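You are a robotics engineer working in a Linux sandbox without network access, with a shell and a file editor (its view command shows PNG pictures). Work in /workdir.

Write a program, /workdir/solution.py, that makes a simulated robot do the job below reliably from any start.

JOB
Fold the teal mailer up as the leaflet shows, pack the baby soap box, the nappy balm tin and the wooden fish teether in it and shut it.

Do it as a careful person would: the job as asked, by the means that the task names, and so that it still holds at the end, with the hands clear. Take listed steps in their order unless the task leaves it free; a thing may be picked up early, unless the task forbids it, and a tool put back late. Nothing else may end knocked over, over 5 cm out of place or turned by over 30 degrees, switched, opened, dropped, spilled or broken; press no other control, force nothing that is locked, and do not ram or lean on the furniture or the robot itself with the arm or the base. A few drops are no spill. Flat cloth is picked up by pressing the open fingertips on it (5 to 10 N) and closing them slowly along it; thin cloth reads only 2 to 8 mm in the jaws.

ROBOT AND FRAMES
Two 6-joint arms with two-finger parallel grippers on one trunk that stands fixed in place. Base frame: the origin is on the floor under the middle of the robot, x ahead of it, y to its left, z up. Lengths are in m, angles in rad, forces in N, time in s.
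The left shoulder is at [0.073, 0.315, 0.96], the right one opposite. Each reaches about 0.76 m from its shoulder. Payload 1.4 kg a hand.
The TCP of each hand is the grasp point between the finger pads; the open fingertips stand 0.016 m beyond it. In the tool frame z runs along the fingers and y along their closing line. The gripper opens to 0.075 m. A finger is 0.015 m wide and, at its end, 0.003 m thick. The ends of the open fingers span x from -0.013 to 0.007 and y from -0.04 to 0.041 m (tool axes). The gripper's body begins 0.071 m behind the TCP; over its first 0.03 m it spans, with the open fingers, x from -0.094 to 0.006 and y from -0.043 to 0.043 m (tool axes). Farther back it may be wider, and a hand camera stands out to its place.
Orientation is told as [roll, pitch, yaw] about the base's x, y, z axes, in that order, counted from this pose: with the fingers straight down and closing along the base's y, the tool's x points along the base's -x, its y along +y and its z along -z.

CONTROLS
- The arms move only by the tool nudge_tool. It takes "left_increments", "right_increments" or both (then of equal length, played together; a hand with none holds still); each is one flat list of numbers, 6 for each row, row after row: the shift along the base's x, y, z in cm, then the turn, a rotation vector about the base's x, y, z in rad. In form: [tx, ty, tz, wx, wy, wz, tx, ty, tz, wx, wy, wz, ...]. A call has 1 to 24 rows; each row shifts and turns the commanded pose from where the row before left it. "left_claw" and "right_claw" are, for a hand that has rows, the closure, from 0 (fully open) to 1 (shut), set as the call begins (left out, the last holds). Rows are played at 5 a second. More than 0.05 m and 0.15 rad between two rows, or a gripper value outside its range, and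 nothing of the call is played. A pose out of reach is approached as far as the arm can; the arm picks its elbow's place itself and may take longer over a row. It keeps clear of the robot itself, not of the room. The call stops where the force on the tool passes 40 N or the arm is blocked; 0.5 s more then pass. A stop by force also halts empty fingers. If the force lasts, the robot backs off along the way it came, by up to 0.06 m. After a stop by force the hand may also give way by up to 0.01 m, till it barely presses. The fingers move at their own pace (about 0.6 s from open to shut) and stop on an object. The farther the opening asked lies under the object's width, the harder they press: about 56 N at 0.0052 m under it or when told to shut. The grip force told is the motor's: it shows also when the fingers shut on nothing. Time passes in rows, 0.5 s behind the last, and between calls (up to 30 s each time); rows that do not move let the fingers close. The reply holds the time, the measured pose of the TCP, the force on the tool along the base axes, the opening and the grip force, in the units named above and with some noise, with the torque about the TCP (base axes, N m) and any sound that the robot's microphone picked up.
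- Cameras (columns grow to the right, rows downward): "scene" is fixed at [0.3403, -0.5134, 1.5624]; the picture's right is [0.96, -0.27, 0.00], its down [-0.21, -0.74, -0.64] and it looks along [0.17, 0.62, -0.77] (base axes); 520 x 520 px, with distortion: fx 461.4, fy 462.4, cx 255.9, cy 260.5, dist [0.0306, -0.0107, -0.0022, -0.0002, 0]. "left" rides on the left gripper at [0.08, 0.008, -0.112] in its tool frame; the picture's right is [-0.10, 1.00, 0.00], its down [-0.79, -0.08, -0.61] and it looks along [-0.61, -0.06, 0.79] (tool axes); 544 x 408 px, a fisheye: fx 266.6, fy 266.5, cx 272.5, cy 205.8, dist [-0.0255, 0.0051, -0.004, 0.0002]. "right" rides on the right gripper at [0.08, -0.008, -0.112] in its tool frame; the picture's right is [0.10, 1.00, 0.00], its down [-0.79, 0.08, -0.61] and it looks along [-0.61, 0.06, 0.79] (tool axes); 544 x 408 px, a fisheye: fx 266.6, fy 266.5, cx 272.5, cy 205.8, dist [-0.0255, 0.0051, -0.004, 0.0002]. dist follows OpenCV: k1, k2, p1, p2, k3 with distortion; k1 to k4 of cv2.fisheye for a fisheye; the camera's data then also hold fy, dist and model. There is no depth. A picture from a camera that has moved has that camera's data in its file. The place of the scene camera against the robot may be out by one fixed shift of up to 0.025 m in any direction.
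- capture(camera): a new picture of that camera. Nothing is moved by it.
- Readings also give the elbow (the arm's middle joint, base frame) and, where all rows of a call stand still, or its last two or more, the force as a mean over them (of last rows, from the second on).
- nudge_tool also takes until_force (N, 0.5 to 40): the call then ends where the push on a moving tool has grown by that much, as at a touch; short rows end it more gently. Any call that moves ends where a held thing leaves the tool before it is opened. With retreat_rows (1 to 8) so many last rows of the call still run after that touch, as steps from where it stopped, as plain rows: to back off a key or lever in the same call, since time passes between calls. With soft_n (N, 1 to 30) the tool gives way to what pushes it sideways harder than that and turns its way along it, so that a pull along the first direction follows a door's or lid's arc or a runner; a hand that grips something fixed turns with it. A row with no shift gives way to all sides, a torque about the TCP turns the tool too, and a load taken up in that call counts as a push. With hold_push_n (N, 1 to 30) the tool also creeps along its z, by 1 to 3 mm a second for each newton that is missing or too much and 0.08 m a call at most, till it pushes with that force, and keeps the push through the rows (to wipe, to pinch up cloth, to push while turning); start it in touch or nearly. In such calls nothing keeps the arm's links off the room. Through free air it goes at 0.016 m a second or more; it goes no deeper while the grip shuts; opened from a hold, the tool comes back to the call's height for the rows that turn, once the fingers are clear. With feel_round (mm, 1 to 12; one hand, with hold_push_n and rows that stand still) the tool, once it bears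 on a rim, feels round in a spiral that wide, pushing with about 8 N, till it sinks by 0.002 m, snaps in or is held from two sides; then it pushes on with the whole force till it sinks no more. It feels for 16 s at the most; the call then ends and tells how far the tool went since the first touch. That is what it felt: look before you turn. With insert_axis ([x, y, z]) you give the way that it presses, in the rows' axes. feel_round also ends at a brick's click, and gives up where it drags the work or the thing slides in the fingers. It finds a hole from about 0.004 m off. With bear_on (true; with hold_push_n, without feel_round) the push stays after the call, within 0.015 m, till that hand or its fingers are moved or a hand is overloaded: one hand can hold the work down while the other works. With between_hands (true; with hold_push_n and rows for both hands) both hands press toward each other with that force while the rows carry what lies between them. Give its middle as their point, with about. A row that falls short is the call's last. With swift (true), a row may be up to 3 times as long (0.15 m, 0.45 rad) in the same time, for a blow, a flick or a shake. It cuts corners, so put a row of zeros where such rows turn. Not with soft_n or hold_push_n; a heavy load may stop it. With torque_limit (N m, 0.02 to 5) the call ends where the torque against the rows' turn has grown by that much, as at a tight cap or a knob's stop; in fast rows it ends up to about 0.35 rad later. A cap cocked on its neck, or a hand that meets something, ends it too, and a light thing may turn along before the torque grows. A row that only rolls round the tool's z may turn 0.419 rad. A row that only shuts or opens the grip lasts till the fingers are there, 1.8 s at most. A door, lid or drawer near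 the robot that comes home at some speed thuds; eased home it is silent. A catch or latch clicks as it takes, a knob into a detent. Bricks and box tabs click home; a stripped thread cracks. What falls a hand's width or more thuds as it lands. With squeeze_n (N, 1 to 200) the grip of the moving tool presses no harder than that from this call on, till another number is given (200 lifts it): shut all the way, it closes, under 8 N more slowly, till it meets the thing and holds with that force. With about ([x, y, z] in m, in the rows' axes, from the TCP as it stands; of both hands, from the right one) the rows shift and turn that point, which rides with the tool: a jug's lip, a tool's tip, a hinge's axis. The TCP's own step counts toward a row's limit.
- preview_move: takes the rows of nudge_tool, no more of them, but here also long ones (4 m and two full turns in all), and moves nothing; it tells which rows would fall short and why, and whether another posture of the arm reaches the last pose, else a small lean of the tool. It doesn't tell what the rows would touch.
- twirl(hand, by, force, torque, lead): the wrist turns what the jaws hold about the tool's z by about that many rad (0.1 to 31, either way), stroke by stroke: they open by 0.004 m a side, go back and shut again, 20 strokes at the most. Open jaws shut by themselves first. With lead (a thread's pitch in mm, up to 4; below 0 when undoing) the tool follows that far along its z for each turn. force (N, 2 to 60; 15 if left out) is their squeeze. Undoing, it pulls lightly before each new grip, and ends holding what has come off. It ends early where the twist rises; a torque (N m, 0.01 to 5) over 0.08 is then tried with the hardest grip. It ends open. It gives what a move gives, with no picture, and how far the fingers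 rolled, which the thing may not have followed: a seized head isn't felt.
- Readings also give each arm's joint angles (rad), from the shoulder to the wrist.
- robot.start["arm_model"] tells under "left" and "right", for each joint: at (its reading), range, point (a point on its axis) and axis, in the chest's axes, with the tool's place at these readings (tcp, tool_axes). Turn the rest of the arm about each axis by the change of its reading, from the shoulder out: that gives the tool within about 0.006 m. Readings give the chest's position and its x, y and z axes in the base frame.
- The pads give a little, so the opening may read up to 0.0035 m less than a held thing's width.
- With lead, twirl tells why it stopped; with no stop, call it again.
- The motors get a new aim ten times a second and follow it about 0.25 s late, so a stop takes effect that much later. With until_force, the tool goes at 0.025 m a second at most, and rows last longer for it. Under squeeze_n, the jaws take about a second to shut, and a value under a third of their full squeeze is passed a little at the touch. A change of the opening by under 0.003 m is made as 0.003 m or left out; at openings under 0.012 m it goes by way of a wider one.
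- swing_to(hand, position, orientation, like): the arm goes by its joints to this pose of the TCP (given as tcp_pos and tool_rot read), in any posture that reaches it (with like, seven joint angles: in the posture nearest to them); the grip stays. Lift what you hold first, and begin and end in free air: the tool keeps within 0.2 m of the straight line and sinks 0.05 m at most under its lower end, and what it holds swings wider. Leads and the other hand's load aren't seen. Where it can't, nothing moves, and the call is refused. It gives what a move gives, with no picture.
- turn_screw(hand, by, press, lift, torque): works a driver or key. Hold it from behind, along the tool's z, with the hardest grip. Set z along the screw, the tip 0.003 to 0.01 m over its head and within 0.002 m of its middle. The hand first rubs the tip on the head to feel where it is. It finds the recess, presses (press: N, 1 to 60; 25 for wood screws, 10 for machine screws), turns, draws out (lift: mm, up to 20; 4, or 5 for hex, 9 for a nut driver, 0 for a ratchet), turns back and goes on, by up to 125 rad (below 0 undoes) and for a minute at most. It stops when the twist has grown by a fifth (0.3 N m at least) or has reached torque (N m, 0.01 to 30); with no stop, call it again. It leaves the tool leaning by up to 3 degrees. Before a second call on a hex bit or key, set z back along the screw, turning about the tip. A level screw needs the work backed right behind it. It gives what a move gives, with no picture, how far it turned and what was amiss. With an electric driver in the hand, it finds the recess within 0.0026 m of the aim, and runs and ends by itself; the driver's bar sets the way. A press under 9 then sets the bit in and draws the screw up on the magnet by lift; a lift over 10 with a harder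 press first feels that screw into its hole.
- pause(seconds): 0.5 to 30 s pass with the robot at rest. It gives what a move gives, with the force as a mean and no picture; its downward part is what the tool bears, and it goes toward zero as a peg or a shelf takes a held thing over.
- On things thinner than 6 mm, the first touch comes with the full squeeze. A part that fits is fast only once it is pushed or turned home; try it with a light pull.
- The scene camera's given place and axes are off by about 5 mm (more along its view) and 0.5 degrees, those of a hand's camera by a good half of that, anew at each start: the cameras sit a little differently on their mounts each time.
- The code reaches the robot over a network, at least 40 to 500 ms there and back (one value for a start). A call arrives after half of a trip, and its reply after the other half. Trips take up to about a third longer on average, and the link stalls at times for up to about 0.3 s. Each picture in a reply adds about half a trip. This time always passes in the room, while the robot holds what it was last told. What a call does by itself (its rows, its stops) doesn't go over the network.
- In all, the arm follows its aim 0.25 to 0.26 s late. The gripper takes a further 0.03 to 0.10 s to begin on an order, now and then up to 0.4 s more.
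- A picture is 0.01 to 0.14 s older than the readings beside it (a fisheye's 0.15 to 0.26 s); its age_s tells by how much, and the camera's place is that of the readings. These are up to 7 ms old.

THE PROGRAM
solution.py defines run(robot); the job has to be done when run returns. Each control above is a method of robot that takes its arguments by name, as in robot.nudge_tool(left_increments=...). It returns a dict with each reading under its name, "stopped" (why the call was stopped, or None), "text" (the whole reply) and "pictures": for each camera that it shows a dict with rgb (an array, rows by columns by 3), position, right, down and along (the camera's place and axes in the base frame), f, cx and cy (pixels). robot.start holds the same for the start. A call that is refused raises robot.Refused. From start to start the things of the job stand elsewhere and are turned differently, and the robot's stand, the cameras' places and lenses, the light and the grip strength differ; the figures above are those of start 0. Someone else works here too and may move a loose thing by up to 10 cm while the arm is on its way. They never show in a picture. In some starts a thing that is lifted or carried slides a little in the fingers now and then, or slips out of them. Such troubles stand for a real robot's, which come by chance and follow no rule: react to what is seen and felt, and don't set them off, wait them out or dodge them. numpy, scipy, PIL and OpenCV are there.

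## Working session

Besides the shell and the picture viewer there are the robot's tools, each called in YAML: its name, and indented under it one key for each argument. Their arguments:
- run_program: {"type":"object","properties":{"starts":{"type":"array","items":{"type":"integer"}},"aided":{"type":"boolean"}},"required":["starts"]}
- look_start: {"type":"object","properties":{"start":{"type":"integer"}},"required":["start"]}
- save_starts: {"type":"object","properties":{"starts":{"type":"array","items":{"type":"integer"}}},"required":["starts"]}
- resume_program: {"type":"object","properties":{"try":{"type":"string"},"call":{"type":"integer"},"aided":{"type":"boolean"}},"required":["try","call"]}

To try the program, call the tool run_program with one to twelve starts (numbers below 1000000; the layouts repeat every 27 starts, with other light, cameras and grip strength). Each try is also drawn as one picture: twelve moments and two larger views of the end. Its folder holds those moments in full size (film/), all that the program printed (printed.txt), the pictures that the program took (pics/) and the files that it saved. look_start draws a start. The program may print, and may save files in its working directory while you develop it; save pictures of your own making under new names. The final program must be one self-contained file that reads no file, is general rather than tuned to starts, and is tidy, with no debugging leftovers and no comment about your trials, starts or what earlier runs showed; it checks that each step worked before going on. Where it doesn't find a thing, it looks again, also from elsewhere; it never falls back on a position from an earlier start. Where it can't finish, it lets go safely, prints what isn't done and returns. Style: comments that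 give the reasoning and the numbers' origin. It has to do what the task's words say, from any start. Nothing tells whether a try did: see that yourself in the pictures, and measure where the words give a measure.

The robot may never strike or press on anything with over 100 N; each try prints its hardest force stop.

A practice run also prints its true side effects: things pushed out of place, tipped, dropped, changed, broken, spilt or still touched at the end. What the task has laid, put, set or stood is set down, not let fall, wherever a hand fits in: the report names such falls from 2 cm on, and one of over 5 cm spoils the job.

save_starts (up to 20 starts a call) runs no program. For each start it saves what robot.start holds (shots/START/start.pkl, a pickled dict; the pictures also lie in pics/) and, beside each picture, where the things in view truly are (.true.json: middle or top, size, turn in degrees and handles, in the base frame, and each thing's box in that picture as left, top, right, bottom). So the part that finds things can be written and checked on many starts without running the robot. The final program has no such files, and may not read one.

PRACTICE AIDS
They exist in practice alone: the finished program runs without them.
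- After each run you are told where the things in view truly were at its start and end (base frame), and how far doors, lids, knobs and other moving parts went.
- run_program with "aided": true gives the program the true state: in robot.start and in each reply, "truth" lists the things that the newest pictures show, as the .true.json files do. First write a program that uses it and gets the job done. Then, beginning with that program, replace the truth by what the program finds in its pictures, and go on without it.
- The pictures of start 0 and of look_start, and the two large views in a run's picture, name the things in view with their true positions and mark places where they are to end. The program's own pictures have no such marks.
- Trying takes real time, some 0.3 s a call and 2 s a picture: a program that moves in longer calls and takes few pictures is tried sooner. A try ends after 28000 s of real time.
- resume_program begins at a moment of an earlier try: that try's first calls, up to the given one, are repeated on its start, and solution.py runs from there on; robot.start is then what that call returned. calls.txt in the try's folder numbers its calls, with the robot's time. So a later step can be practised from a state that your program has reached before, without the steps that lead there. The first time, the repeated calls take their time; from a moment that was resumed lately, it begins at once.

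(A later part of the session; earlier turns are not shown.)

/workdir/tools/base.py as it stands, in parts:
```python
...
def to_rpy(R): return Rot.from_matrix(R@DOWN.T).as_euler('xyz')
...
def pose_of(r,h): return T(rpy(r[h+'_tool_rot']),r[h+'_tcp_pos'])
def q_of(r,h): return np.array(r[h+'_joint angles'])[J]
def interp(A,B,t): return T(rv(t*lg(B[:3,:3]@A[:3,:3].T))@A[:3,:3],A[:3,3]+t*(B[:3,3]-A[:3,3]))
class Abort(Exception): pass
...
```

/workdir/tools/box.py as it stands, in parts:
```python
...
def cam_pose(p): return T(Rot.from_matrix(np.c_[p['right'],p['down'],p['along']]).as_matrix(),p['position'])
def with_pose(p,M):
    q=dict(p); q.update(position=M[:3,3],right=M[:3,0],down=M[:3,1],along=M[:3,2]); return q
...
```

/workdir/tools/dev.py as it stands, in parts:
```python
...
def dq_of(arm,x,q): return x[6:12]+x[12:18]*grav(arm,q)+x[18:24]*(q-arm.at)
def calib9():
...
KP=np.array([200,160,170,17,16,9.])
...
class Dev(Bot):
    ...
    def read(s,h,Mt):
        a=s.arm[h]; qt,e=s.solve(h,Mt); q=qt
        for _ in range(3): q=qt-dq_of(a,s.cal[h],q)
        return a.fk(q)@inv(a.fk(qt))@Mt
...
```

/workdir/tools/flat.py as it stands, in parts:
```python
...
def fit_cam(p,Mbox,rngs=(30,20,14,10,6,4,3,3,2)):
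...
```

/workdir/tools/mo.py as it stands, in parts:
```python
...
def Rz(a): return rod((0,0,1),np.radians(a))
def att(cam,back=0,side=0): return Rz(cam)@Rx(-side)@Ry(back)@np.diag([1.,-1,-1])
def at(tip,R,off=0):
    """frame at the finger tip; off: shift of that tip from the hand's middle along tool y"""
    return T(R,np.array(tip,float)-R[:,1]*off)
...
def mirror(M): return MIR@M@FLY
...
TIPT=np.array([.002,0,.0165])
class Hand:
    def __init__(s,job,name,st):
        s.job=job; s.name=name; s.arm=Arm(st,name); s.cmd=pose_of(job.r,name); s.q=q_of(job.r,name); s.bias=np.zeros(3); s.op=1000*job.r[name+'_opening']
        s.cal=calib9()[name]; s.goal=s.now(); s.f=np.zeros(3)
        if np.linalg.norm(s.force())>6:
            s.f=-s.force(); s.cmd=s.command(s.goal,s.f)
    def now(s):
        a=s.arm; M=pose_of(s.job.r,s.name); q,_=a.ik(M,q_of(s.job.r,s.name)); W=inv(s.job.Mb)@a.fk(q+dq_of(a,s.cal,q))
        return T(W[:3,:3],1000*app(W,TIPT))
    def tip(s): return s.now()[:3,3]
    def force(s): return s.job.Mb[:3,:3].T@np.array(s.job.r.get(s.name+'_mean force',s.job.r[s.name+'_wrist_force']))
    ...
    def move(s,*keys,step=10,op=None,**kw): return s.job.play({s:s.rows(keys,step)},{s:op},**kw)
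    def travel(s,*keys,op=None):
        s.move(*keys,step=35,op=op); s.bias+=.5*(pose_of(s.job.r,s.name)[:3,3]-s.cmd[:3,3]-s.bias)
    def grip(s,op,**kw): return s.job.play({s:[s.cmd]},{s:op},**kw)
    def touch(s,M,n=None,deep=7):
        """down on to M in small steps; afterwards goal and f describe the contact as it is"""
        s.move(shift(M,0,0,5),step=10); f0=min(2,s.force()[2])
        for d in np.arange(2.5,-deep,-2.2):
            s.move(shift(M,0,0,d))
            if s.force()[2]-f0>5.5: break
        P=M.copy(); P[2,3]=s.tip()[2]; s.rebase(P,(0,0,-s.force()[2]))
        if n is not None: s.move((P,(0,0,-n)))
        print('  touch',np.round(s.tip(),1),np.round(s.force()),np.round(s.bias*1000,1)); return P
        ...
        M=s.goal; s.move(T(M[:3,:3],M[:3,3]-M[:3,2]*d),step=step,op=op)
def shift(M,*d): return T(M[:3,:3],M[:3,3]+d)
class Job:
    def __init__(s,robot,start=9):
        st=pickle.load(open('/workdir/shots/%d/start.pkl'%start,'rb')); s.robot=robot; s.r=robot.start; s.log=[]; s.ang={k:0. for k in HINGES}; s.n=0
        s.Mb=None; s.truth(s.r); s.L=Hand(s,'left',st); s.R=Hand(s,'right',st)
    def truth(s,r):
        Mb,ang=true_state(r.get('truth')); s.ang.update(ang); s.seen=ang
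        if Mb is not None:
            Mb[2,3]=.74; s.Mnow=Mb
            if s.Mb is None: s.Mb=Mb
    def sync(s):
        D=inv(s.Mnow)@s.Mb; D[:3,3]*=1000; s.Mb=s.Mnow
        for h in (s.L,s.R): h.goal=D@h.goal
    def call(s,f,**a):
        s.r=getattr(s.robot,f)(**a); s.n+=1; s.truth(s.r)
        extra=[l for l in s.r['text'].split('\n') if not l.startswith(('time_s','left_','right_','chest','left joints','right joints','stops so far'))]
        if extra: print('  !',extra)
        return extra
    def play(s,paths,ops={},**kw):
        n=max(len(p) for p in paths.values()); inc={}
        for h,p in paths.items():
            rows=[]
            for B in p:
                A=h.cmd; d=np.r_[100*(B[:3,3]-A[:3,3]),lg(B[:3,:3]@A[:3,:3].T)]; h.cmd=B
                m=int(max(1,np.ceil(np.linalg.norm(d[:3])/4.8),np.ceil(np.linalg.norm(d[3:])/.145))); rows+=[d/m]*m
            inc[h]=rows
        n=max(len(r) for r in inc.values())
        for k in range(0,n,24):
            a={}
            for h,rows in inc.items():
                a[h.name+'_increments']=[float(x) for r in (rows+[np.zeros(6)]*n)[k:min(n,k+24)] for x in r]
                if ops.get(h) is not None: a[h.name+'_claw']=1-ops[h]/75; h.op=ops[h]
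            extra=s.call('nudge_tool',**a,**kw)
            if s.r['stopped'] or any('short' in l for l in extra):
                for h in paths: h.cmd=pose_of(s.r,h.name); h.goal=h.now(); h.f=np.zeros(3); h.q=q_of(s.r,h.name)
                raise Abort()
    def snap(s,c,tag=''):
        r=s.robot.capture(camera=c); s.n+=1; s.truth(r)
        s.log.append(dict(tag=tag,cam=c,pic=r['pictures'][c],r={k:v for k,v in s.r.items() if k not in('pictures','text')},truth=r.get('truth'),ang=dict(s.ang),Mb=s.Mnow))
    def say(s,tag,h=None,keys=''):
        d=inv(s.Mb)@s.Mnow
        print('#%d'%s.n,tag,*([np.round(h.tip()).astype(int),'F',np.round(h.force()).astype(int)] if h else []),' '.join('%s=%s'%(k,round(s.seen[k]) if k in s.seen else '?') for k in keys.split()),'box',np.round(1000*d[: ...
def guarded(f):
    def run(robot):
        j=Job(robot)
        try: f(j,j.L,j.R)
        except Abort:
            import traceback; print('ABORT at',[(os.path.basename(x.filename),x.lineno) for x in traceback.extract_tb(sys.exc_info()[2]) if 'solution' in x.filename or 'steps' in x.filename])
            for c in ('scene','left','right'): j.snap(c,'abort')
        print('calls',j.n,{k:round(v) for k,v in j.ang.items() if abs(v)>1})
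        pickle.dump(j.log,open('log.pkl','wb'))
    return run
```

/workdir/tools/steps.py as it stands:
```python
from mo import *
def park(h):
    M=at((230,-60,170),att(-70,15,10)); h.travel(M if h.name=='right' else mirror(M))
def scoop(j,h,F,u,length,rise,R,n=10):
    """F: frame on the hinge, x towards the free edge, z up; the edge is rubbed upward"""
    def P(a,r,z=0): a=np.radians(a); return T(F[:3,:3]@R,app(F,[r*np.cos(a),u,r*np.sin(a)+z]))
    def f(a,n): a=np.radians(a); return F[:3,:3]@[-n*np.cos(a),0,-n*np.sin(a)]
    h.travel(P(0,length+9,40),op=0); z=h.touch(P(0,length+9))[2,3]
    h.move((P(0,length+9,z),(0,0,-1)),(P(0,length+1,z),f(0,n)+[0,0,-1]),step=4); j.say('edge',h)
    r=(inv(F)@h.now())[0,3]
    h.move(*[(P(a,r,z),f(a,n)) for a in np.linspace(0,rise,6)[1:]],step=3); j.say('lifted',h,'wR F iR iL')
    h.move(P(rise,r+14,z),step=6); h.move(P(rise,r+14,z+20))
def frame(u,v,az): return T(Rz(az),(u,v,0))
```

resume_program:
  try: "026_start9"
  call: 5
  aided: true

```text
start 9: the program ran to its end; ended at 56 s after 33 calls; force stops 0; side effects: gift mailer is still touched; picture: runs/027_start9/film.png
truly, at the start (base frame, m): teal mailer middle [0.333, 0.003, 0.741], turned -91.0 degrees; baby soap box middle [0.469, 0.451, 0.749], turned 64.0 degrees; teal mailer inside top [0.337, 0.003, 0.743], turned -91.0 degrees; nappy balm tin middle [0.491, 0.267, 0.749], turned -99.0 degrees; wooden fish teether middle [0.286, -0.413, 0.749], turned 152.0 degrees; teal mailer right outer wall middle [0.33, -0.13, 0.741], turned to -0.0 degrees (shut 90.0, open 0.0); teal mailer right wall top middle [0.329, -0.162, 0.741], turned to 0.0 degrees (shut 90.0, open 0.0); teal mailer right front ear middle [0.249, -0.119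, 0.741], turned to -0.0 degrees (shut 90.0, open 0.0); teal mailer right back ear middle [0.412, -0.123, 0.741], turned to 0.0 degrees (shut 90.0, open 0.0); teal mailer right inner wall middle [0.329, -0.194, 0.741], turned to 0.0 degrees (shut 90.0, open 0.0); teal mailer front wall middle [0.25, 0.005, 0.741], turned to 0.0 degrees (shut 90.0, open 0.0); teal mailer back wall middle [0.416, 0.001, 0.741], turned to -0.0 degrees (shut 90.0, open 0.0); teal mailer left wall top middle [0.337, 0.167, 0.741], turned to 0.0 degrees (shut 90.0, open 0.0); teal mailer left outer wall middle [0.336, 0.135, 0.741], turned to -0.0 degrees (shut 90.0, open 0.0); teal mailer left front ear middle [0.254, 0.128, 0.741], turned to -0.0 degrees (shut 90.0, open 0.0); teal mailer left inner wall middle [0.338, 0.199, 0.741], turned to 0.0 degrees (shut 90.0, open 0.0)
truly, at the end (base frame, m): teal mailer middle [0.384, -0.002, 0.741], turned -90.0 degrees; baby soap box middle [0.469, 0.451, 0.749], turned 64.0 degrees; teal mailer inside top [0.388, -0.002, 0.743], turned -90.0 degrees; nappy balm tin middle [0.491, 0.267, 0.749], turned -99.0 degrees; wooden fish teether middle [0.286, -0.413, 0.749], turned 152.0 degrees; teal mailer right lid wing middle [0.549, -0.114, 0.742], turned to 0.1 degrees (shut 90.0, open 0.0); teal mailer left outer wall middle [0.384, 0.131, 0.741], turned to 0.0 degrees (shut 90.0, open 0.0); teal mailer left front ear middle [0.302, 0.122, 0.742], turned to 0.0 degrees (shut 90.0, open 0.0); teal mailer front wall middle [0.301, -0.002, 0.742], turned to 0.2 degrees (shut 90.0, open 0.0); teal mailer left wall top middle [0.384, 0.163, 0.742], turned to 0.0 degrees (shut 90.0, open 0.0); teal mailer right back ear middle [0.466, -0.125,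 0.742], turned to 0.1 degrees (shut 90.0, open 0.0); teal mailer lid middle [0.549, -0.001, 0.742], turned to 0.1 degrees (shut 90.0, open 0.0); teal mailer left back ear middle [0.465, 0.122, 0.742], turned to 0.2 degrees (shut 90.0, open 0.0); teal mailer left inner wall middle [0.383, 0.195, 0.742], turned to 0.0 degrees (shut 90.0, open 0.0); teal mailer tuck flap middle [0.626, -0.001, 0.742], turned to 0.1 degrees (shut 90.0, open 0.0); teal mailer back wall middle [0.467, -0.001, 0.742], turned to 0.1 degrees (shut 90.0, open 0.0)
truly, parts that move: teal mailer right outer wall turns from 90 (shut) to 0 (open) degrees: -0 at the start, -0 to -0 on the way, 0 at the end; teal mailer right wall top turns from 90 (shut) to 0 (open) degrees: 0 at the start, 0 to 0 on the way, -0 at the end; teal mailer right front ear turns from 90 (shut) to 0 (open) degrees: -0 at the start, -0 to -0 on the way, -0 at the end; teal mailer right back ear turns from 90 (shut) to 0 (open) degrees: 0 at the start, 0 to 0.1 on the way, 0.1 at the end; teal mailer right inner wall turns from 90 (shut) to 0 (open) degrees: 0 at the start, 0 to 0 on the way, -0 at the end; teal mailer front wall turns from 90 (shut) to 0 (open) degrees: 0 at the start, 0 to 0.2 on the way, 0.2 at the end; teal mailer back wall turns from 90 (shut) to 0 (open) degrees: -0 at the start, -0 to 0.1 on the way, 0.1 at the end; teal mailer left wall top turns from 90 (shut) to 0 (open) degrees: 0 at the start, 0 to 0 on the way, 0 at the end
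[ 0.3828 -0.0004  0.74  ]
  touch [  4.5 156.1  -8.5] [-4. -3. 26.] [-24.9  18.  -19.1]
  touch [149.3 171.5  -3.4] [ 1. -4.  5.] [-6.3 -3.1 -6.7]
#18 edge [104 177  12] F [ 1 -5  2]  box [1 2] 0
#19 lifted [ 75 169   5] F [ 1 -4  1] wR=0 F=? iR=0 iL=? box [1 2] 0
#22 wing [106 179  37] F [ 0  2 -2] wR=0 B=0 lid=0 box [1 2] 0
  touch [-66.5 -34.8  -4.2] [-4. -3. 36.] [-21.4  14.9  -3.1]
#33 held [-68 -36  -4] F [-4 -3 36] wR=0 B=0 lid=0 box [0 0] 0
calls 33 {}
```

```bash
cd /workdir; python - <<'E'
s=open('tools/mo.py').read()
s=s.replace("""            s.move(shift(M,0,0,d))
""","""            s.move(shift(M,0,0,d)); print('    ',round(M[2,3]+d,1),np.round(s.tip(),1),np.round(s.force(),1))
""")
s=s.replace("s.bias+=.5*(pose_of(s.job.r,s.name)[:3,3]-s.cmd[:3,3]-s.bias)","e=pose_of(s.job.r,s.name)[:3,3]-s.cmd[:3,3]; s.bias+=.5*(e-s.bias); print('   trav',np.round(e*1000,1),np.round(s.force()),np.round(np.degrees(lg(pose_of(s.job.r,s.name)[:3,:3]@s.cmd[:3,:3].T)),1))")
s=s.replace("""    def snap(s,c,tag=''):""","""    def true_tip(s,h):
        s.call('pause',seconds=.5); s.snap(h.name); p=s.log[-1]['pic']; x=h.cal; M=pose_of(s.r,h.name); X=inv(M)@cam_pose(p)@T(rv(x[3:6]),x[:3])
        N=h.now(); W=s.Mb@T(N[:3,:3],N[:3,3]/1000-N[:3,:3]@TIPT); Mb=shift(s.Mnow,0,0,.0014)
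        C,r,ok,H,m,P=fit_cam(with_pose(p,W@X),Mb,(14,10,6,4,3,2)); return np.round(1000*app(inv(s.Mb)@C@inv(X),TIPT),1),int(ok.sum())
    def snap(s,c,tag=''):""")
open('tools/mo.py','w').write(s)
E
cat > solution.py <<'E'
import sys; sys.path.insert(0,'/workdir/tools')
from steps import *
@guarded
def run(j,L,R):
    L.travel(shift(L.goal,0,0,50),op=0); j.snap('scene'); j.sync()
    H=at((10,165,3),att(200,40)); L.travel(shift(H,0,-60,40),shift(H,0,0,40)); L.travel(shift(H,0,0,20)); print(L.tip(),j.true_tip(L)); P=L.touch(H); print(L.tip(),j.true_tip(L),L.force())
    for n in (10,15,20):
        L.move((P,(0,0,-n))); print(n,L.tip(),j.true_tip(L),L.force())
    H=at((150,172,0),att(-90,17,12)); R.travel(shift(H,0,0,40),op=0); R.travel(shift(H,0,0,15)); print(R.tip(),j.true_tip(R)); P=R.touch(H); print(R.tip(),j.true_tip(R),R.force())
    for u in (145,140,137):
        P[0,3]=u; R.move((P,(0,0,-3)),step=3); print(u,R.tip(),j.true_tip(R),R.force())
    for n in (3,6,10):
        R.move((P,(-n,0,-3)),step=3); print(n,R.tip(),j.true_tip(R),R.force())
E

```

```text
(no output)
```

resume_program:
  try: "026_start9"
  call: 5
  aided: true

```text
start 9: the program ran to its end; ended at 64 s after 52 calls; force stops 0; side effects: gift mailer lid is still touched; picture: runs/028_start9/film.png
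truly, at the start (base frame, m): teal mailer middle [0.333, 0.003, 0.741], turned -91.0 degrees; baby soap box middle [0.469, 0.451, 0.749], turned 64.0 degrees; teal mailer inside top [0.337, 0.003, 0.743], turned -91.0 degrees; nappy balm tin middle [0.491, 0.267, 0.749], turned -99.0 degrees; wooden fish teether middle [0.286, -0.413, 0.749], turned 152.0 degrees; teal mailer right outer wall middle [0.33, -0.13, 0.741], turned to -0.0 degrees (shut 90.0, open 0.0); teal mailer right wall top middle [0.329, -0.162, 0.741], turned to 0.0 degrees (shut 90.0, open 0.0); teal mailer right front ear middle [0.249, -0.119, 0.741], turned to -0.0 degrees (shut 90.0, open 0.0); teal mailer right back ear middle [0.412, -0.123, 0.741], turned to 0.0 degrees (shut 90.0, open 0.0); teal mailer right inner wall middle [0.329, -0.194, 0.741], turned to 0.0 degrees (shut 90.0, open 0.0); teal mailer front wall middle [0.25, 0.005, 0.741], turned to 0.0 degrees (shut 90.0, open 0.0); teal mailer back wall middle [0.416, 0.001, 0.741], turned to -0.0 degrees (shut 90.0, open 0.0); teal mailer left wall top middle [0.337, 0.167, 0.741], turned to 0.0 degrees (shut 90.0, open 0.0); teal mailer left outer wall middle [0.336, 0.135, 0.741], turned to -0.0 degrees (shut 90.0, open 0.0); teal mailer left front ear middle [0.254, 0.128, 0.741], turned to -0.0 degrees (shut 90.0, open 0.0); teal mailer left inner wall middle [0.338, 0.199, 0.741], turned to 0.0 degrees (shut 90.0, open 0.0)
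truly, at the end (base frame, m): teal mailer middle [0.383, -0.001, 0.742], turned -90.0 degrees; baby soap box middle [0.469, 0.451, 0.749], turned 64.0 degrees; teal mailer inside top [0.387, -0.001, 0.743], turned -90.0 degrees; nappy balm tin middle [0.491, 0.267, 0.749], turned -99.0 degrees; wooden fish teether middle [0.286, -0.413, 0.749], turned 152.0 degrees; teal mailer lid middle [0.547, 0.0, 0.741], turned to 0.0 degrees (shut 90.0, open 0.0); teal mailer right lid wing middle [0.548, -0.113, 0.741], turned to 0.1 degrees (shut 90.0, open 0.0); teal mailer tuck flap middle [0.625, 0.0, 0.741], turned to 0.1 degrees (shut 90.0, open 0.0); teal mailer back wall middle [0.466, 0.0, 0.741], turned to -0.0 degrees (shut 90.0, open 0.0); teal mailer right back ear middle [0.465, -0.124, 0.742], turned to 0.1 degrees (shut 90.0, open 0.0); teal mailer left lid wing middle [0.547, 0.113, 0.741], turned to 0.1 degrees (shut 90.0, open 0.0); teal mailer left back ear middle [0.464, 0.123, 0.742], turned to 0.2 degrees (shut 90.0, open 0.0); teal mailer right outer wall middle [0.383, -0.133, 0.742], turned to 0.0 degrees (shut 90.0, open 0.0); teal mailer right wall top middle [0.384, -0.166, 0.742], turned to -0.0 degrees (shut 90.0, open 0.0); teal mailer right inner wall middle [0.384, -0.197, 0.742], turned to -0.0 degrees (shut 90.0, open 0.0); teal mailer left outer wall middle [0.382, 0.132, 0.742], turned to -0.0 degrees (shut 90.0, open 0.0)
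truly, parts that move: teal mailer right outer wall turns from 90 (shut) to 0 (open) degrees: -0 at the start, -0 to -0 on the way, 0 at the end; teal mailer right wall top turns from 90 (shut) to 0 (open) degrees: 0 at the start, 0 to 0 on the way, -0 at the end; teal mailer right front ear turns from 90 (shut) to 0 (open) degrees: -0 at the start, -0 to -0 on the way, 0 at the end; teal mailer right back ear turns from 90 (shut) to 0 (open) degrees: 0 at the start, 0 to 0.1 on the way, 0.1 at the end; teal mailer right inner wall turns from 90 (shut) to 0 (open) degrees: 0 at the start, 0 to 0 on the way, -0 at the end; teal mailer front wall turns from 90 (shut) to 0 (open) degrees: 0 at the start, 0 to 0.1 on the way, 0.1 at the end; teal mailer back wall turns from 90 (shut) to 0 (open) degrees: -0 at the start, -0 to -0 on the way, -0 at the end; teal mailer left wall top turns from 90 (shut) to 0 (open) degrees: 0 at the start, 0 to 0 on the way, 0 at the end
   trav [-13.2   7.4  -4.2] [ 2.  3. -1.] [ 1.7  2.6 -0.3]
   trav [-11.8   8.3  -0.7] [-2. -4.  0.] [ 3.2 -0.8  1.4]
   trav [-13.9   9.7  -0.8] [-2. -3.  1.] [ 3.4 -0.3  1.4]
[  4.9003 160.555   23.5475] (array([  4.9, 162.3,  25.9]), 138)
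     5.5 [  8.1 163.9   7.1] [-1.5 -2.5  0.6]
     3.3 [  8.  164.    4.4] [-0.5 -1.1  1.3]
     1.1 [  8.2 163.8   2.7] [-2.3 -2.3  3.2]
     -1.1 [  8.8 164.3   2.3] [-1.6  0.2  6.6]
  touch [  8.8 164.3   2.3] [-2.  0.  7.] [-25.6  18.4 -18.5]
[  8.7804 164.3222   2.3271] (array([  7.9, 167.7,   5.1]), 129) [-0.6535  1.1338  5.62  ]
10 [  8.3169 163.35     0.5382] (array([  8. , 167.5,   4.8]), 130) [-4.0018 -3.7669  9.68  ]
15 [  7.1976 162.7147  -1.7514] (array([  7.8, 167.3,   4.7]), 131) [-1.907  0.521 18.59 ]
20 [  5.0576 158.9082  -6.1321] (array([  7.7, 167.2,   4.7]), 128) [-2.6563 -1.0747 25.49  ]
   trav [0.4 4.2 2.2] [ 1. -5.  1.] [ 0.6 -0.8  0.8]
   trav [0.4 2.9 4.3] [ 0. -1.  1.] [ 0.5 -0.5  0.5]
[148.9804 172.3782  18.0903] (array([146.2, 172.8,  22.2]), 108)
     2.5 [150.1 172.6   1.3] [ 0.5 -3.5  0.6]
     0.3 [150.2 173.   -0.5] [0.3 2.2 1. ]
     -1.9 [150.3 172.7  -2.4] [-1.5  4.   2. ]
     -4.1 [150.  172.2  -3.4] [0.1 0.1 5.5]
     -6.3 [148.7 171.9  -3.9] [ 1.6 -6.2  7.2]
  touch [148.7 171.9  -3.9] [ 2. -6.  7.] [-12.1  -3.4 -10.4]
[148.7297 171.8559  -3.8633] (array([147.6, 174.1,   1.6]), 103) [ 1.312  -4.8477  7.31  ]
145 [142.4339 178.69     1.7525] (array([142.5, 180.7,   5.8]), 101) [ 0.9376 -3.8855  0.64  ]
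140 [136.3361 179.7449   1.5279] (array([136.4, 181.8,   5.8]), 105) [ 1.1161 -4.1365  0.84  ]
137 [133.9933 179.8939   1.609 ] (array([134.4, 181.7,   5.7]), 106) [ 1.2273 -3.9272  0.63  ]
3 [124.9868 180.2119   3.086 ] (array([125.3, 182. ,   7. ]), 106) [ 0.9596 -3.5256  0.68  ]
6 [114.7348 179.4973   5.6113] (array([115.9, 180.9,   9. ]), 101) [-0.0406  1.6203  0.28  ]
10 [101.1613 178.5373   7.5201] (array([102.3, 180. ,  10.8]), 95) [-1.05    3.4561 -1.12  ]
calls 52 {}
```

```bash
cd /workdir; mkdir -p v/states; python - <<'E'
s=open('tools/mo.py').read()
a=s.index("class Hand:"); b=s.index("def shift(M")
s=s[:a]+'''FLEX=np.array([.001,.0011,.0011,.005,.005,.005])
class Hand:
    def __init__(s,job,name,st):
        s.job=job; s.name=name; s.arm=Arm(st,name); s.cal=calib9()[name]; s.bias=np.zeros(3); s.op=1000*job.r[name+'_opening']; s.reset()
    def reset(s):
        s.cmd=pose_of(s.job.r,s.name); s.q=q_of(s.job.r,s.name); s.goal=s.now(); s.f=np.zeros(3)
    def now(s):
        a=s.arm; M=pose_of(s.job.r,s.name); q,_=a.ik(M,q_of(s.job.r,s.name)); A,pts,axs,_=a.fk(q,True); F=s.job.Mb[:3,:3]@s.force()
        load=np.cross(axs,app(A,TIPT)-pts)@F*np.clip(np.linalg.norm(F)/3-1,0,1)
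        W=inv(s.job.Mb)@a.fk(q+dq_of(a,s.cal,q)+FLEX*load)
        return T(W[:3,:3],1000*app(W,TIPT))
    def tip(s): return s.now()[:3,3]
    def force(s): return s.job.Mb[:3,:3].T@np.array(s.job.r.get(s.name+'_mean force',s.job.r[s.name+'_wrist_force']))
    def command(s,M,f):
        a=s.arm; W=s.job.Mb@T(M[:3,:3],M[:3,3]/1000); t=W[:3,3].copy(); W[:3,3]-=W[:3,:3]@TIPT
        qt,e=a.ik(W,s.q)
        if e>1e-3: print('  unreachable',s.name,np.round(M[:3,3]),np.round(qt,2),round(e,3))
        s.q=q=qt
        for _ in range(2): q=qt-dq_of(a,s.cal,q)
        A,pts,axs,_=a.fk(q,True); C=a.fk(q+np.cross(axs,t-pts)@(s.job.Mb[:3,:3]@f)*(1/KP+FLEX)); C[:3,3]-=s.bias
        return C
    def rows(s,keys,step):
        out=[]
        for k in keys:
            M,f=k if isinstance(k,tuple) else (k,(0,0,0)); f=np.array(f,float); A=s.goal
            n=int(max(1,np.ceil(np.linalg.norm(M[:3,3]-A[:3,3])/step),np.ceil(np.linalg.norm(lg(M[:3,:3]@A[:3,:3].T))/min(.12,step*.012)),np.ceil(np.linalg.norm(f-s.f)/5)))
            out+=[s.command(interp(A,M,(i+1)/n),s.f+(f-s.f)*(i+1)/n) for i in range(n)]; s.goal=M; s.f=f
        return out
    def move(s,*keys,step=10,op=None,**kw): return s.job.play({s:s.rows(keys,step)},{s:op},**kw)
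    def travel(s,*keys,op=None):
        s.move(*keys,step=35,op=op); e=pose_of(s.job.r,s.name)[:3,3]-s.cmd[:3,3]; s.bias+=.3*(e-s.bias)
    def swing(s,M):
        C=s.command(M,np.zeros(3)); C[:3,3]+=s.bias; s.bias*=0
        s.job.call('swing_to',hand=s.name,position=[float(x) for x in C[:3,3]],orientation=[float(x) for x in to_rpy(C[:3,:3])]); s.cmd=C; s.goal=M; s.f=np.zeros(3); s.job.keep()
        print('  swing',np.round(1000*(pose_of(s.job.r,s.name)-C)[:3,3],1))
    def grip(s,op,**kw): return s.job.play({s:[s.cmd]},{s:op},**kw)
    def touch(s,M,n,deep=9):
        """down on to M in small steps, then press with n; returns the contact as measured"""
        s.move(shift(M,0,0,5),step=10); f0=min(2,s.force()[2])
        for d in np.arange(2,-deep,-2.5):
            s.move(shift(M,0,0,d))
            if s.force()[2]-f0>4.5: break
        P=T(M[:3,:3],s.tip()); s.goal=P; s.f=-s.force(); s.move((P,(0,0,-n)))
        print('  touch',np.round(P[:3,3],1),np.round(s.tip(),1),np.round(s.force())); return P
    def back(s,d,step=12,op=None):
        M=s.goal; s.move(T(M[:3,:3],M[:3,3]-M[:3,2]*d),step=step,op=op)
'''+s[b:]
s=s.replace("s.R=Hand(s,'right',st)\n","""s.R=Hand(s,'right',st)
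        if s.r['time_s']>0:
            if os.path.exists(s.key()):
                s.Mb,ang,hs=pickle.load(open(s.key(),'rb')); s.ang={**ang,**s.seen}; s.Mnow=getattr(s,'Mnow',s.Mb)
                for h,d in zip((s.L,s.R),hs): h.__dict__.update(d)
            else: print('NO STATE')
    def key(s): return '/workdir/v/states/%.1f_%s.pkl'%(s.r['time_s'],'_'.join('%.4f'%x for x in list(s.r['left_tcp_pos'])+list(s.r['right_tcp_pos'])))
    def keep(s): pickle.dump((s.Mb,s.ang,[{k:getattr(h,k) for k in('cmd','q','goal','f','bias','op')} for h in(s.L,s.R)]),open(s.key(),'wb'))
""")
s=s.replace("""                for h in paths: h.cmd=pose_of(s.r,h.name); h.goal=h.now(); h.f=np.zeros(3); h.q=q_of(s.r,h.name)
                raise Abort()
""","""                for h in paths: h.reset()
                raise Abort()
        s.keep()
""")
s=s.replace("s.Mb=None; s.truth(s.r);","s.Mb=None; s.truth(s.r); s.Mb=T(rz(-np.pi/2),(.38,0,.74)) if s.Mb is None else s.Mb;")
open('tools/mo.py','w').write(s)
E
cat > tools/steps.py <<'E'
from mo import *
def park(h):
    M=at((230,-60,170),att(-70,15,10)); h.travel(M if h.name=='right' else mirror(M))
def frame(u,v,az): return T(Rz(az),(u,v,0))
def scoop(j,h,F,length,rise,R,n=10,keys=''):
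    """F: frame on the hinge, x towards the free edge, z up; the edge is rubbed upward"""
    def P(a,r,z=0): a=np.radians(a); return T(F[:3,:3]@R,app(F,[r*np.cos(a),0,r*np.sin(a)+z]))
    def f(a,n): a=np.radians(a); return F[:3,:3]@[-n*np.cos(a),0,-n*np.sin(a)]
    h.travel(P(0,length+9,40),op=0); z=h.touch(P(0,length+9),3)[2,3]
    h.move((P(0,length-2,z),f(0,3)+[0,0,-3]),step=3); j.say('edge',h); r=(inv(F)@h.now())[0,3]
    h.goal=P(0,r,z); h.move((P(0,r,z),f(0,n)+[0,0,-2])); j.say('loaded',h)
    h.move(*[(P(a,r,z),f(a,n)) for a in np.linspace(0,rise,6)[1:]],step=3); j.say('lifted',h,keys)
    h.move(P(rise,r+10,z),step=6); h.move(P(rise,r+14,z+20))
E
cat > solution.py <<'E'
import sys; sys.path.insert(0,'/workdir/tools')
from steps import *
@guarded
def run(j,L,R):
    R.swing(at((230,-60,170),att(-70,15,10)))
    A=att(-90); L.travel(at((0,-40,40),A),op=50); L.move(at((0,-40,10),A),at((0,-40,2),A),step=6)
    for k in range(2):
        j.call('nudge_tool',left_increments=[0.]*18+[.41,0,0,0,0,0]*11,hold_push_n=6.); j.say('drag',L)
    j.call('nudge_tool',left_increments=[0,0,2.,0,0,0]*3,left_claw=1.); j.snap('scene'); j.sync(); L.reset(); L.swing(at((0,40,60),att(230,25)))
    H=at((10,165,4),att(200,40)); L.travel(shift(H,0,0,30)); L.touch(H,20)
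    scoop(j,R,frame(92.3,172,0),48.7,42,att(-90,17,12),keys='wR'); j.snap('right','wing'); j.say('wing',R,'wR B lid')
    L.move(shift(H,0,0,30)); H=at((-62,-28,4),att(212,35)); L.travel(shift(H,0,0,30)); L.touch(H,22); j.snap('scene','hold'); j.sync(); j.snap('left','hold')
    j.say('held',L,'wR B lid'); R.grip(0)
E

```

```text
(no output)
```

run_program:
  starts: [9]
  aided: true

```text
start 9: the program ran to its end; ended at 27 s after 19 calls; force stops 1, the hardest at 42 N; side effects: gift mailer lid is still touched; picture: runs/029_start9/film.png
truly, at the start (base frame, m): teal mailer middle [0.333, 0.003, 0.741], turned -91.0 degrees; baby soap box middle [0.469, 0.451, 0.749], turned 64.0 degrees; teal mailer inside top [0.337, 0.003, 0.743], turned -91.0 degrees; nappy balm tin middle [0.491, 0.267, 0.749], turned -99.0 degrees; wooden fish teether middle [0.286, -0.413, 0.749], turned 152.0 degrees; teal mailer right outer wall middle [0.33, -0.13, 0.741], turned to -0.0 degrees (shut 90.0, open 0.0); teal mailer right wall top middle [0.329, -0.162, 0.741], turned to 0.0 degrees (shut 90.0, open 0.0); teal mailer right front ear middle [0.249, -0.119, 0.741], turned to -0.0 degrees (shut 90.0, open 0.0); teal mailer right back ear middle [0.412, -0.123, 0.741], turned to 0.0 degrees (shut 90.0, open 0.0); teal mailer right inner wall middle [0.329, -0.194, 0.741], turned to 0.0 degrees (shut 90.0, open 0.0); teal mailer front wall middle [0.25, 0.005, 0.741], turned to 0.0 degrees (shut 90.0, open 0.0); teal mailer back wall middle [0.416, 0.001, 0.741], turned to -0.0 degrees (shut 90.0, open 0.0); teal mailer left wall top middle [0.337, 0.167, 0.741], turned to 0.0 degrees (shut 90.0, open 0.0); teal mailer left outer wall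 middle [0.336, 0.135, 0.741], turned to -0.0 degrees (shut 90.0, open 0.0); teal mailer left front ear middle [0.254, 0.128, 0.741], turned to -0.0 degrees (shut 90.0, open 0.0); teal mailer left inner wall middle [0.338, 0.199, 0.741], turned to 0.0 degrees (shut 90.0, open 0.0)
truly, at the end (base frame, m): teal mailer middle [0.379, -0.001, 0.742], turned -90.0 degrees; baby soap box middle [0.469, 0.451, 0.749], turned 64.0 degrees; teal mailer inside top [0.383, -0.001, 0.743], turned -90.0 degrees; nappy balm tin middle [0.491, 0.267, 0.749], turned -99.0 degrees; wooden fish teether middle [0.286, -0.413, 0.749], turned 152.0 degrees; teal mailer lid middle [0.544, -0.002, 0.741], turned to 0.0 degrees (shut 90.0, open 0.0); teal mailer tuck flap middle [0.621, -0.003, 0.742], turned to 0.2 degrees (shut 90.0, open 0.0); teal mailer back wall middle [0.462, -0.002, 0.741], turned to -0.0 degrees (shut 90.0, open 0.0); teal mailer right lid wing middle [0.544, -0.115, 0.742], turned to 0.2 degrees (shut 90.0, open 0.0); teal mailer left lid wing middle [0.545, 0.111, 0.742], turned to 0.2 degrees (shut 90.0, open 0.0); teal mailer right back ear middle [0.46, -0.125, 0.742], turned to 0.1 degrees (shut 90.0, open 0.0); teal mailer left back ear middle [0.462, 0.122, 0.742], turned to 0.1 degrees (shut 90.0, open 0.0); teal mailer right front ear middle [0.297, -0.124, 0.742], turned to 0.0 degrees (shut 90.0, open 0.0); teal mailer right outer wall middle [0.379, -0.134, 0.742], turned to 0.0 degrees (shut 90.0, open 0.0); mailer leaflet middle [0.75, 0.06, 0.873], turned -82.0 degrees; teal mailer right inner wall middle [0.378, -0.198, 0.742], turned to 0.0 degrees (shut 90.0, open 0.0)
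truly, parts that move: teal mailer right outer wall turns from 90 (shut) to 0 (open) degrees: -0 at the start, -0 to -0 on the way, 0 at the end; teal mailer right wall top turns from 90 (shut) to 0 (open) degrees: 0 at the start, 0 to 0 on the way, 0 at the end; teal mailer right front ear turns from 90 (shut) to 0 (open) degrees: -0 at the start, -0 to -0 on the way, 0 at the end; teal mailer right back ear turns from 90 (shut) to 0 (open) degrees: 0 at the start, 0 to 0.1 on the way, 0.1 at the end; teal mailer right inner wall turns from 90 (shut) to 0 (open) degrees: 0 at the start, 0 to 0 on the way, 0 at the end; teal mailer front wall turns from 90 (shut) to 0 (open) degrees: 0 at the start, 0 to 0.1 on the way, 0.1 at the end; teal mailer back wall turns from 90 (shut) to 0 (open) degrees: -0 at the start, -0 to -0 on the way, -0 at the end; teal mailer left wall top turns from 90 (shut) to 0 (open) degrees: 0 at the start, 0 to 0 on the way, 0 at the end
  swing [-0.7 -0.7  0.3]
#4 drag [ -3 -11   3] F [-2 -4  5]  box [ 1 17] 1
#5 drag [-6 28  2] F [-3 -6  6]  box [ 0 43] 1
  swing [-0.8  0.1 -1.2]
  ! ['stopped in row 3 (left hand): the force on the tool passed its limit at 42 N (the readings are from after the stop); the commanded pose is now the measured one']
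ABORT at [('solution.py', 10)]
calls 19 {}
```

```bash
cd /workdir; cat runs/029_start9/calls.txt | tr '\n' ';'; python - <<'E'
s=open('tools/mo.py').read()
s=s.replace("""        s.keep()
""","""        s.keep(); s.trace+=[(h.name,h.cmd,h.f.copy(),{k:v for k,v in s.r.items() if k.startswith(h.name)}) for h in paths]
""").replace("s.log=[];","s.log=[]; s.trace=[];").replace("pickle.dump(j.log,open('log.pkl','wb'))","pickle.dump(j.log,open('log.pkl','wb')); pickle.dump(j.trace,open('trace.pkl','wb'))")
open('tools/mo.py','w').write(s)
E
cat > solution.py <<'E'
import sys; sys.path.insert(0,'/workdir/tools')
from steps import *
@guarded
def run(j,L,R):
    for H in (at((10,165,4),att(200,40)),at((-62,-28,4),att(212,35)),at((-40,10,4),att(-120,10,-30)),at((-60,60,4),att(-90,17,0))):
        L.travel(shift(H,0,0,30)); P=L.touch(H,5)
        for f in ((0,0,-8),(0,0,-11),(0,0,-14),(3,0,-14),(-3,0,-14),(0,3,-14),(0,-3,-14),(0,0,-14),(0,0,-8)):
            L.move((P,f)); L.move((P,f),(P,f),(P,f)); print(f,np.round(L.tip(),1),np.round(L.force()))
        L.move(P,shift(P,0,0,30))
E

```

```text
1 1.4 s swing_to;2 3.8 s nudge_tool;3 6.0 s nudge_tool;4 9.5 s nudge_tool;5 13.1 s nudge_tool;6 14.4 s nudge_tool;7 14.6 s capture;8 16.0 s swing_to;9 17.8 s nudge_tool;10 19.1 s nudge_tool;11 20.1 s nudge_tool;12 21.1 s nudge_tool;13 22.0 s nudge_tool;14 22.9 s nudge_tool;15 23.9 s nudge_tool;16 25.5 s nudge_tool;17 25.7 s capture;18 26.1 s capture;19 26.5 s capture;
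```

resume_program:
  try: "029_start9"
  call: 8
  aided: true

```text
start 9: the program ran to its end; ended at 143 s after 105 calls; force stops 0; side effects: none; picture: runs/030_start9/film.png
truly, at the start (base frame, m): teal mailer middle [0.333, 0.003, 0.741], turned -91.0 degrees; baby soap box middle [0.469, 0.451, 0.749], turned 64.0 degrees; teal mailer inside top [0.337, 0.003, 0.743], turned -91.0 degrees; nappy balm tin middle [0.491, 0.267, 0.749], turned -99.0 degrees; wooden fish teether middle [0.286, -0.413, 0.749], turned 152.0 degrees; teal mailer right outer wall middle [0.33, -0.13, 0.741], turned to -0.0 degrees (shut 90.0, open 0.0); teal mailer right wall top middle [0.329, -0.162, 0.741], turned to 0.0 degrees (shut 90.0, open 0.0); teal mailer right front ear middle [0.249, -0.119, 0.741], turned to -0.0 degrees (shut 90.0, open 0.0); teal mailer right back ear middle [0.412, -0.123, 0.741], turned to 0.0 degrees (shut 90.0, open 0.0); teal mailer right inner wall middle [0.329, -0.194, 0.741], turned to 0.0 degrees (shut 90.0, open 0.0); teal mailer front wall middle [0.25, 0.005, 0.741], turned to 0.0 degrees (shut 90.0, open 0.0); teal mailer back wall middle [0.416, 0.001, 0.741], turned to -0.0 degrees (shut 90.0, open 0.0); teal mailer left wall top middle [0.337, 0.167, 0.741], turned to 0.0 degrees (shut 90.0, open 0.0); teal mailer left outer wall middle [0.336, 0.135, 0.741], turned to -0.0 degrees (shut 90.0, open 0.0); teal mailer left front ear middle [0.254, 0.128, 0.741], turned to -0.0 degrees (shut 90.0, open 0.0); teal mailer left inner wall middle [0.338, 0.199, 0.741], turned to 0.0 degrees (shut 90.0, open 0.0)
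truly, at the end (base frame, m): teal mailer middle [0.38, -0.003, 0.742], turned -90.0 degrees; baby soap box middle [0.469, 0.451, 0.749], turned 64.0 degrees; teal mailer inside top [0.384, -0.003, 0.743], turned -90.0 degrees; nappy balm tin middle [0.491, 0.267, 0.749], turned -99.0 degrees; wooden fish teether middle [0.286, -0.413, 0.749], turned 152.0 degrees; teal mailer left back ear middle [0.462, 0.121, 0.742], turned to 0.1 degrees (shut 90.0, open 0.0); teal mailer back wall middle [0.463, -0.003, 0.742], turned to 0.1 degrees (shut 90.0, open 0.0); teal mailer left outer wall middle [0.38, 0.13, 0.742], turned to 0.1 degrees (shut 90.0, open 0.0); teal mailer left wall top middle [0.38, 0.162, 0.742], turned to -0.0 degrees (shut 90.0, open 0.0); teal mailer left lid wing middle [0.545, 0.11, 0.742], turned to 0.1 degrees (shut 90.0, open 0.0); teal mailer lid middle [0.545, -0.003, 0.742], turned to -0.0 degrees (shut 90.0, open 0.0); teal mailer left inner wall middle [0.38, 0.194, 0.742], turned to -0.0 degrees (shut 90.0, open 0.0); teal mailer left front ear middle [0.299, 0.121, 0.742], turned to 0.0 degrees (shut 90.0, open 0.0); teal mailer front wall middle [0.297, -0.002, 0.742], turned to 0.1 degrees (shut 90.0, open 0.0); teal mailer right back ear middle [0.462, -0.126, 0.742], turned to 0.1 degrees (shut 90.0, open 0.0); teal mailer tuck flap middle [0.622, -0.003, 0.742], turned to 0.1 degrees (shut 90.0, open 0.0)
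truly, parts that move: teal mailer right outer wall turns from 90 (shut) to 0 (open) degrees: -0 at the start, -0 to -0 on the way, 0 at the end; teal mailer right wall top turns from 90 (shut) to 0 (open) degrees: 0 at the start, 0 to 0 on the way, 0 at the end; teal mailer right front ear turns from 90 (shut) to 0 (open) degrees: -0 at the start, -0 to -0 on the way, 0 at the end; teal mailer right back ear turns from 90 (shut) to 0 (open) degrees: 0 at the start, 0 to 0.1 on the way, 0.1 at the end; teal mailer right inner wall turns from 90 (shut) to 0 (open) degrees: 0 at the start, 0 to 0 on the way, -0 at the end; teal mailer front wall turns from 90 (shut) to 0 (open) degrees: 0 at the start, 0 to 0.1 on the way, 0.1 at the end; teal mailer back wall turns from 90 (shut) to 0 (open) degrees: -0 at the start, -0 to 0.1 on the way, 0.1 at the end; teal mailer left wall top turns from 90 (shut) to 0 (open) degrees: 0 at the start, 0 to 0 on the way, -0 at the end
NO STATE
  touch [ 10.7 165.5   3.9] [ 12.4 167.    4.6] [-2. -2. 10.]
(0, 0, -8) [ 13.2 169.8   7.2] [-3. -0. 18.]
(0, 0, -11) [ 13.3 168.    6.1] [-5. -4. 23.]
(0, 0, -14) [ 12.3 166.3   3. ] [-5. -2. 27.]
(3, 0, -14) [ 12.8 166.6   3.5] [-9. -3. 27.]
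(-3, 0, -14) [ 10.4 166.5   0.6] [-2. -2. 27.]
(0, 3, -14) [ 13.  168.5   6. ] [-4. -4. 27.]
(0, -3, -14) [ 12.1 165.8   0.6] [-5.  2. 27.]
(0, 0, -14) [ 12.4 166.5   3. ] [-5. -1. 28.]
(0, 0, -8) [ 12.7 167.9   5.5] [-4. -2. 16.]
  touch [-61.2 -27.1   5.4] [-58.7 -25.1   7. ] [ 1. -1.  9.]
(0, 0, -8) [-59.  -24.1   7.5] [-2. -1. 16.]
(0, 0, -11) [-59.2 -25.1   6.6] [-4. -4. 23.]
(0, 0, -14) [-59.3 -25.9   6.3] [-3. -2. 26.]
(3, 0, -14) [-57.7 -25.5   7.1] [-5. -2. 24.]
(-3, 0, -14) [-62.1 -27.    3.6] [-0. -2. 25.]
(0, 3, -14) [-59.5 -24.4   6.5] [-5. -6. 26.]
(0, -3, -14) [-60.4 -29.1   2.8] [-4.  0. 24.]
(0, 0, -14) [-58.8 -25.9   5.6] [-3. -2. 26.]
(0, 0, -8) [-58.5 -24.2   7.2] [-0. -1. 14.]
  touch [-39.2  10.2   2.9] [-39.1  12.3   3.4] [0. 4. 7.]
(0, 0, -8) [-39.5  10.3   2.5] [-2. -0. 12.]
(0, 0, -11) [-39.   11.1   2.9] [-3.  1. 18.]
(0, 0, -14) [-39.   11.5   3. ] [-3.  3. 22.]
(3, 0, -14) [-38.4  11.2   3.3] [-7.  2. 23.]
(-3, 0, -14) [-39.7   9.9   2.6] [-0.  3. 22.]
(0, 3, -14) [-39.2  10.6   2.9] [-3. -2. 21.]
(0, -3, -14) [-39.2  10.    3.1] [-4.  7. 25.]
(0, 0, -14) [-38.9  11.    2.9] [-3.  4. 22.]
(0, 0, -8) [-39.3  10.1   2.6] [-3.  0. 12.]
  touch [-59.3  60.8   3.5] [-59.7  59.2   2.7] [-2. -4.  9.]
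(0, 0, -8) [-58.3  60.9   3.9] [-1. -1. 16.]
(0, 0, -11) [-56.9  62.6   5.1] [-0.  0. 23.]
(0, 0, -14) [-58.1  60.5   3.4] [-1. -1. 27.]
(3, 0, -14) [-56.6  60.3   4.1] [-4. -1. 28.]
(-3, 0, -14) [-60.5  60.4   1.6] [ 3. -1. 28.]
(0, 3, -14) [-58.9  63.5   4.9] [-1. -4. 29.]
(0, -3, -14) [-58.7  57.9   0.3] [-1.  1. 27.]
(0, 0, -14) [-59.3  60.4   2.5] [-1. -1. 28.]
(0, 0, -8) [-58.1  60.7   3.7] [-1. -2. 16.]
calls 105 {}
```

```bash
cd /workdir; cat > /tmp/a.py <<'E'
import sys; sys.path.insert(0,'/workdir/tools')
from mo import *
D=pickle.load(open('runs/030_start9/trace.pkl','rb')); st=pickle.load(open('shots/9/start.pkl','rb')); a=Arm(st,'left'); X=[];Y=[];G=[]
for h,C,f,r in D:
    M=pose_of(r,h); q,_=a.ik(M,q_of(r,h)); qc,_=a.ik(C,q); A,pts,axs,_=a.fk(q,True)
    F=np.array(r.get(h+'_mean force',r[h+'_wrist_force'])); tau=np.cross(axs,A[:3,3]-pts)@F+axs@np.array(r[h+'_wrist_torque'])
    X.append(q-qc);Y.append(tau); G.append(np.cross(axs,app(A,TIPT)-pts)@(rz(-np.pi/2)@-f))
X=np.array(X);Y=np.array(Y);G=np.array(G)
for i in range(6):
    k=np.polyfit(X[:,i],Y[:,i],1); print(i,k,np.std(Y[:,i]-np.polyval(k,X[:,i])),np.ptp(Y[:,i]))
for i in list(range(5,16,2))+list(range(62,70,2)): print(np.round(1000*X[i]).astype(int),np.round(Y[i],2),np.round(G[i],2))
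E
python /tmp/a.py
```

```text
0 [156.7092   0.0491] 0.7566901160151891 5.4752169658867285
1 [388.7781   2.5612] 1.180433822013665 15.145573272357566
2 [281.2688  -2.7133] 1.3819818754747348 9.128531313810518
3 [15.5315  0.2191] 0.299085973922088 3.2183230148284374
4 [12.8652 -0.0285] 0.15563873690281269 2.3010406420806397
5 [9.9889 0.0767] 0.069105549304077 0.7474848689848226
[ -4 -10   6  -4 -11  -1] [ 0.33 -2.84 -0.28  0.64 -0.52  0.27] [0. 0. 0. 0. 0. 0.]
[ -4 -27  -2 -79 -43  -2] [-2.06 -9.73 -5.35 -1.45 -0.3  -0.01] [ 0.   -4.4  -2.6  -0.85 -0.43  0.01]
[  -4  -38   -5 -100  -52   -1] [ -1.28 -11.6   -6.15  -1.58  -0.72   0.03] [ 0.   -6.04 -3.56 -1.15 -0.59  0.02]
[  -5  -43   -6 -118  -66    1] [ -1.31 -14.2   -7.35  -1.8   -1.04   0.09] [ 0.   -7.62 -4.46 -1.42 -0.77  0.03]
[-12 -38 -15 -88 -40  -5] [ -3.94 -12.97  -5.78  -0.88  -0.31   0.01] [-1.42 -7.35 -3.99 -1.11 -0.37 -0.02]
[  -4  -37  -14 -133 -103    5] [ -0.21 -13.94  -7.45  -1.94  -1.31   0.14] [ 1.42 -7.9  -4.9  -1.69 -1.2   0.09]
[ -6 -29   1 -19 -77  25] [-1.45 -6.73 -3.27  0.11 -1.11  0.26] [ 0.   -4.23 -2.1   0.02 -1.08  0.27]
[  -9  -29   -9   -9 -104   29] [-1.7  -8.71 -4.66 -0.12 -1.46  0.45] [ 0.   -5.36 -2.62  0.07 -1.39  0.35]
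[-12 -29  -4   5 -77  21] [-2.91 -8.45 -3.83  0.41 -1.1   0.28] [-0.97 -5.1  -2.14  0.34 -1.    0.24]
[  -5  -29  -12  -23 -131   42] [-0.74 -8.77 -4.9  -0.28 -1.82  0.54] [ 0.96 -5.6  -3.09 -0.2  -1.78  0.45]
```

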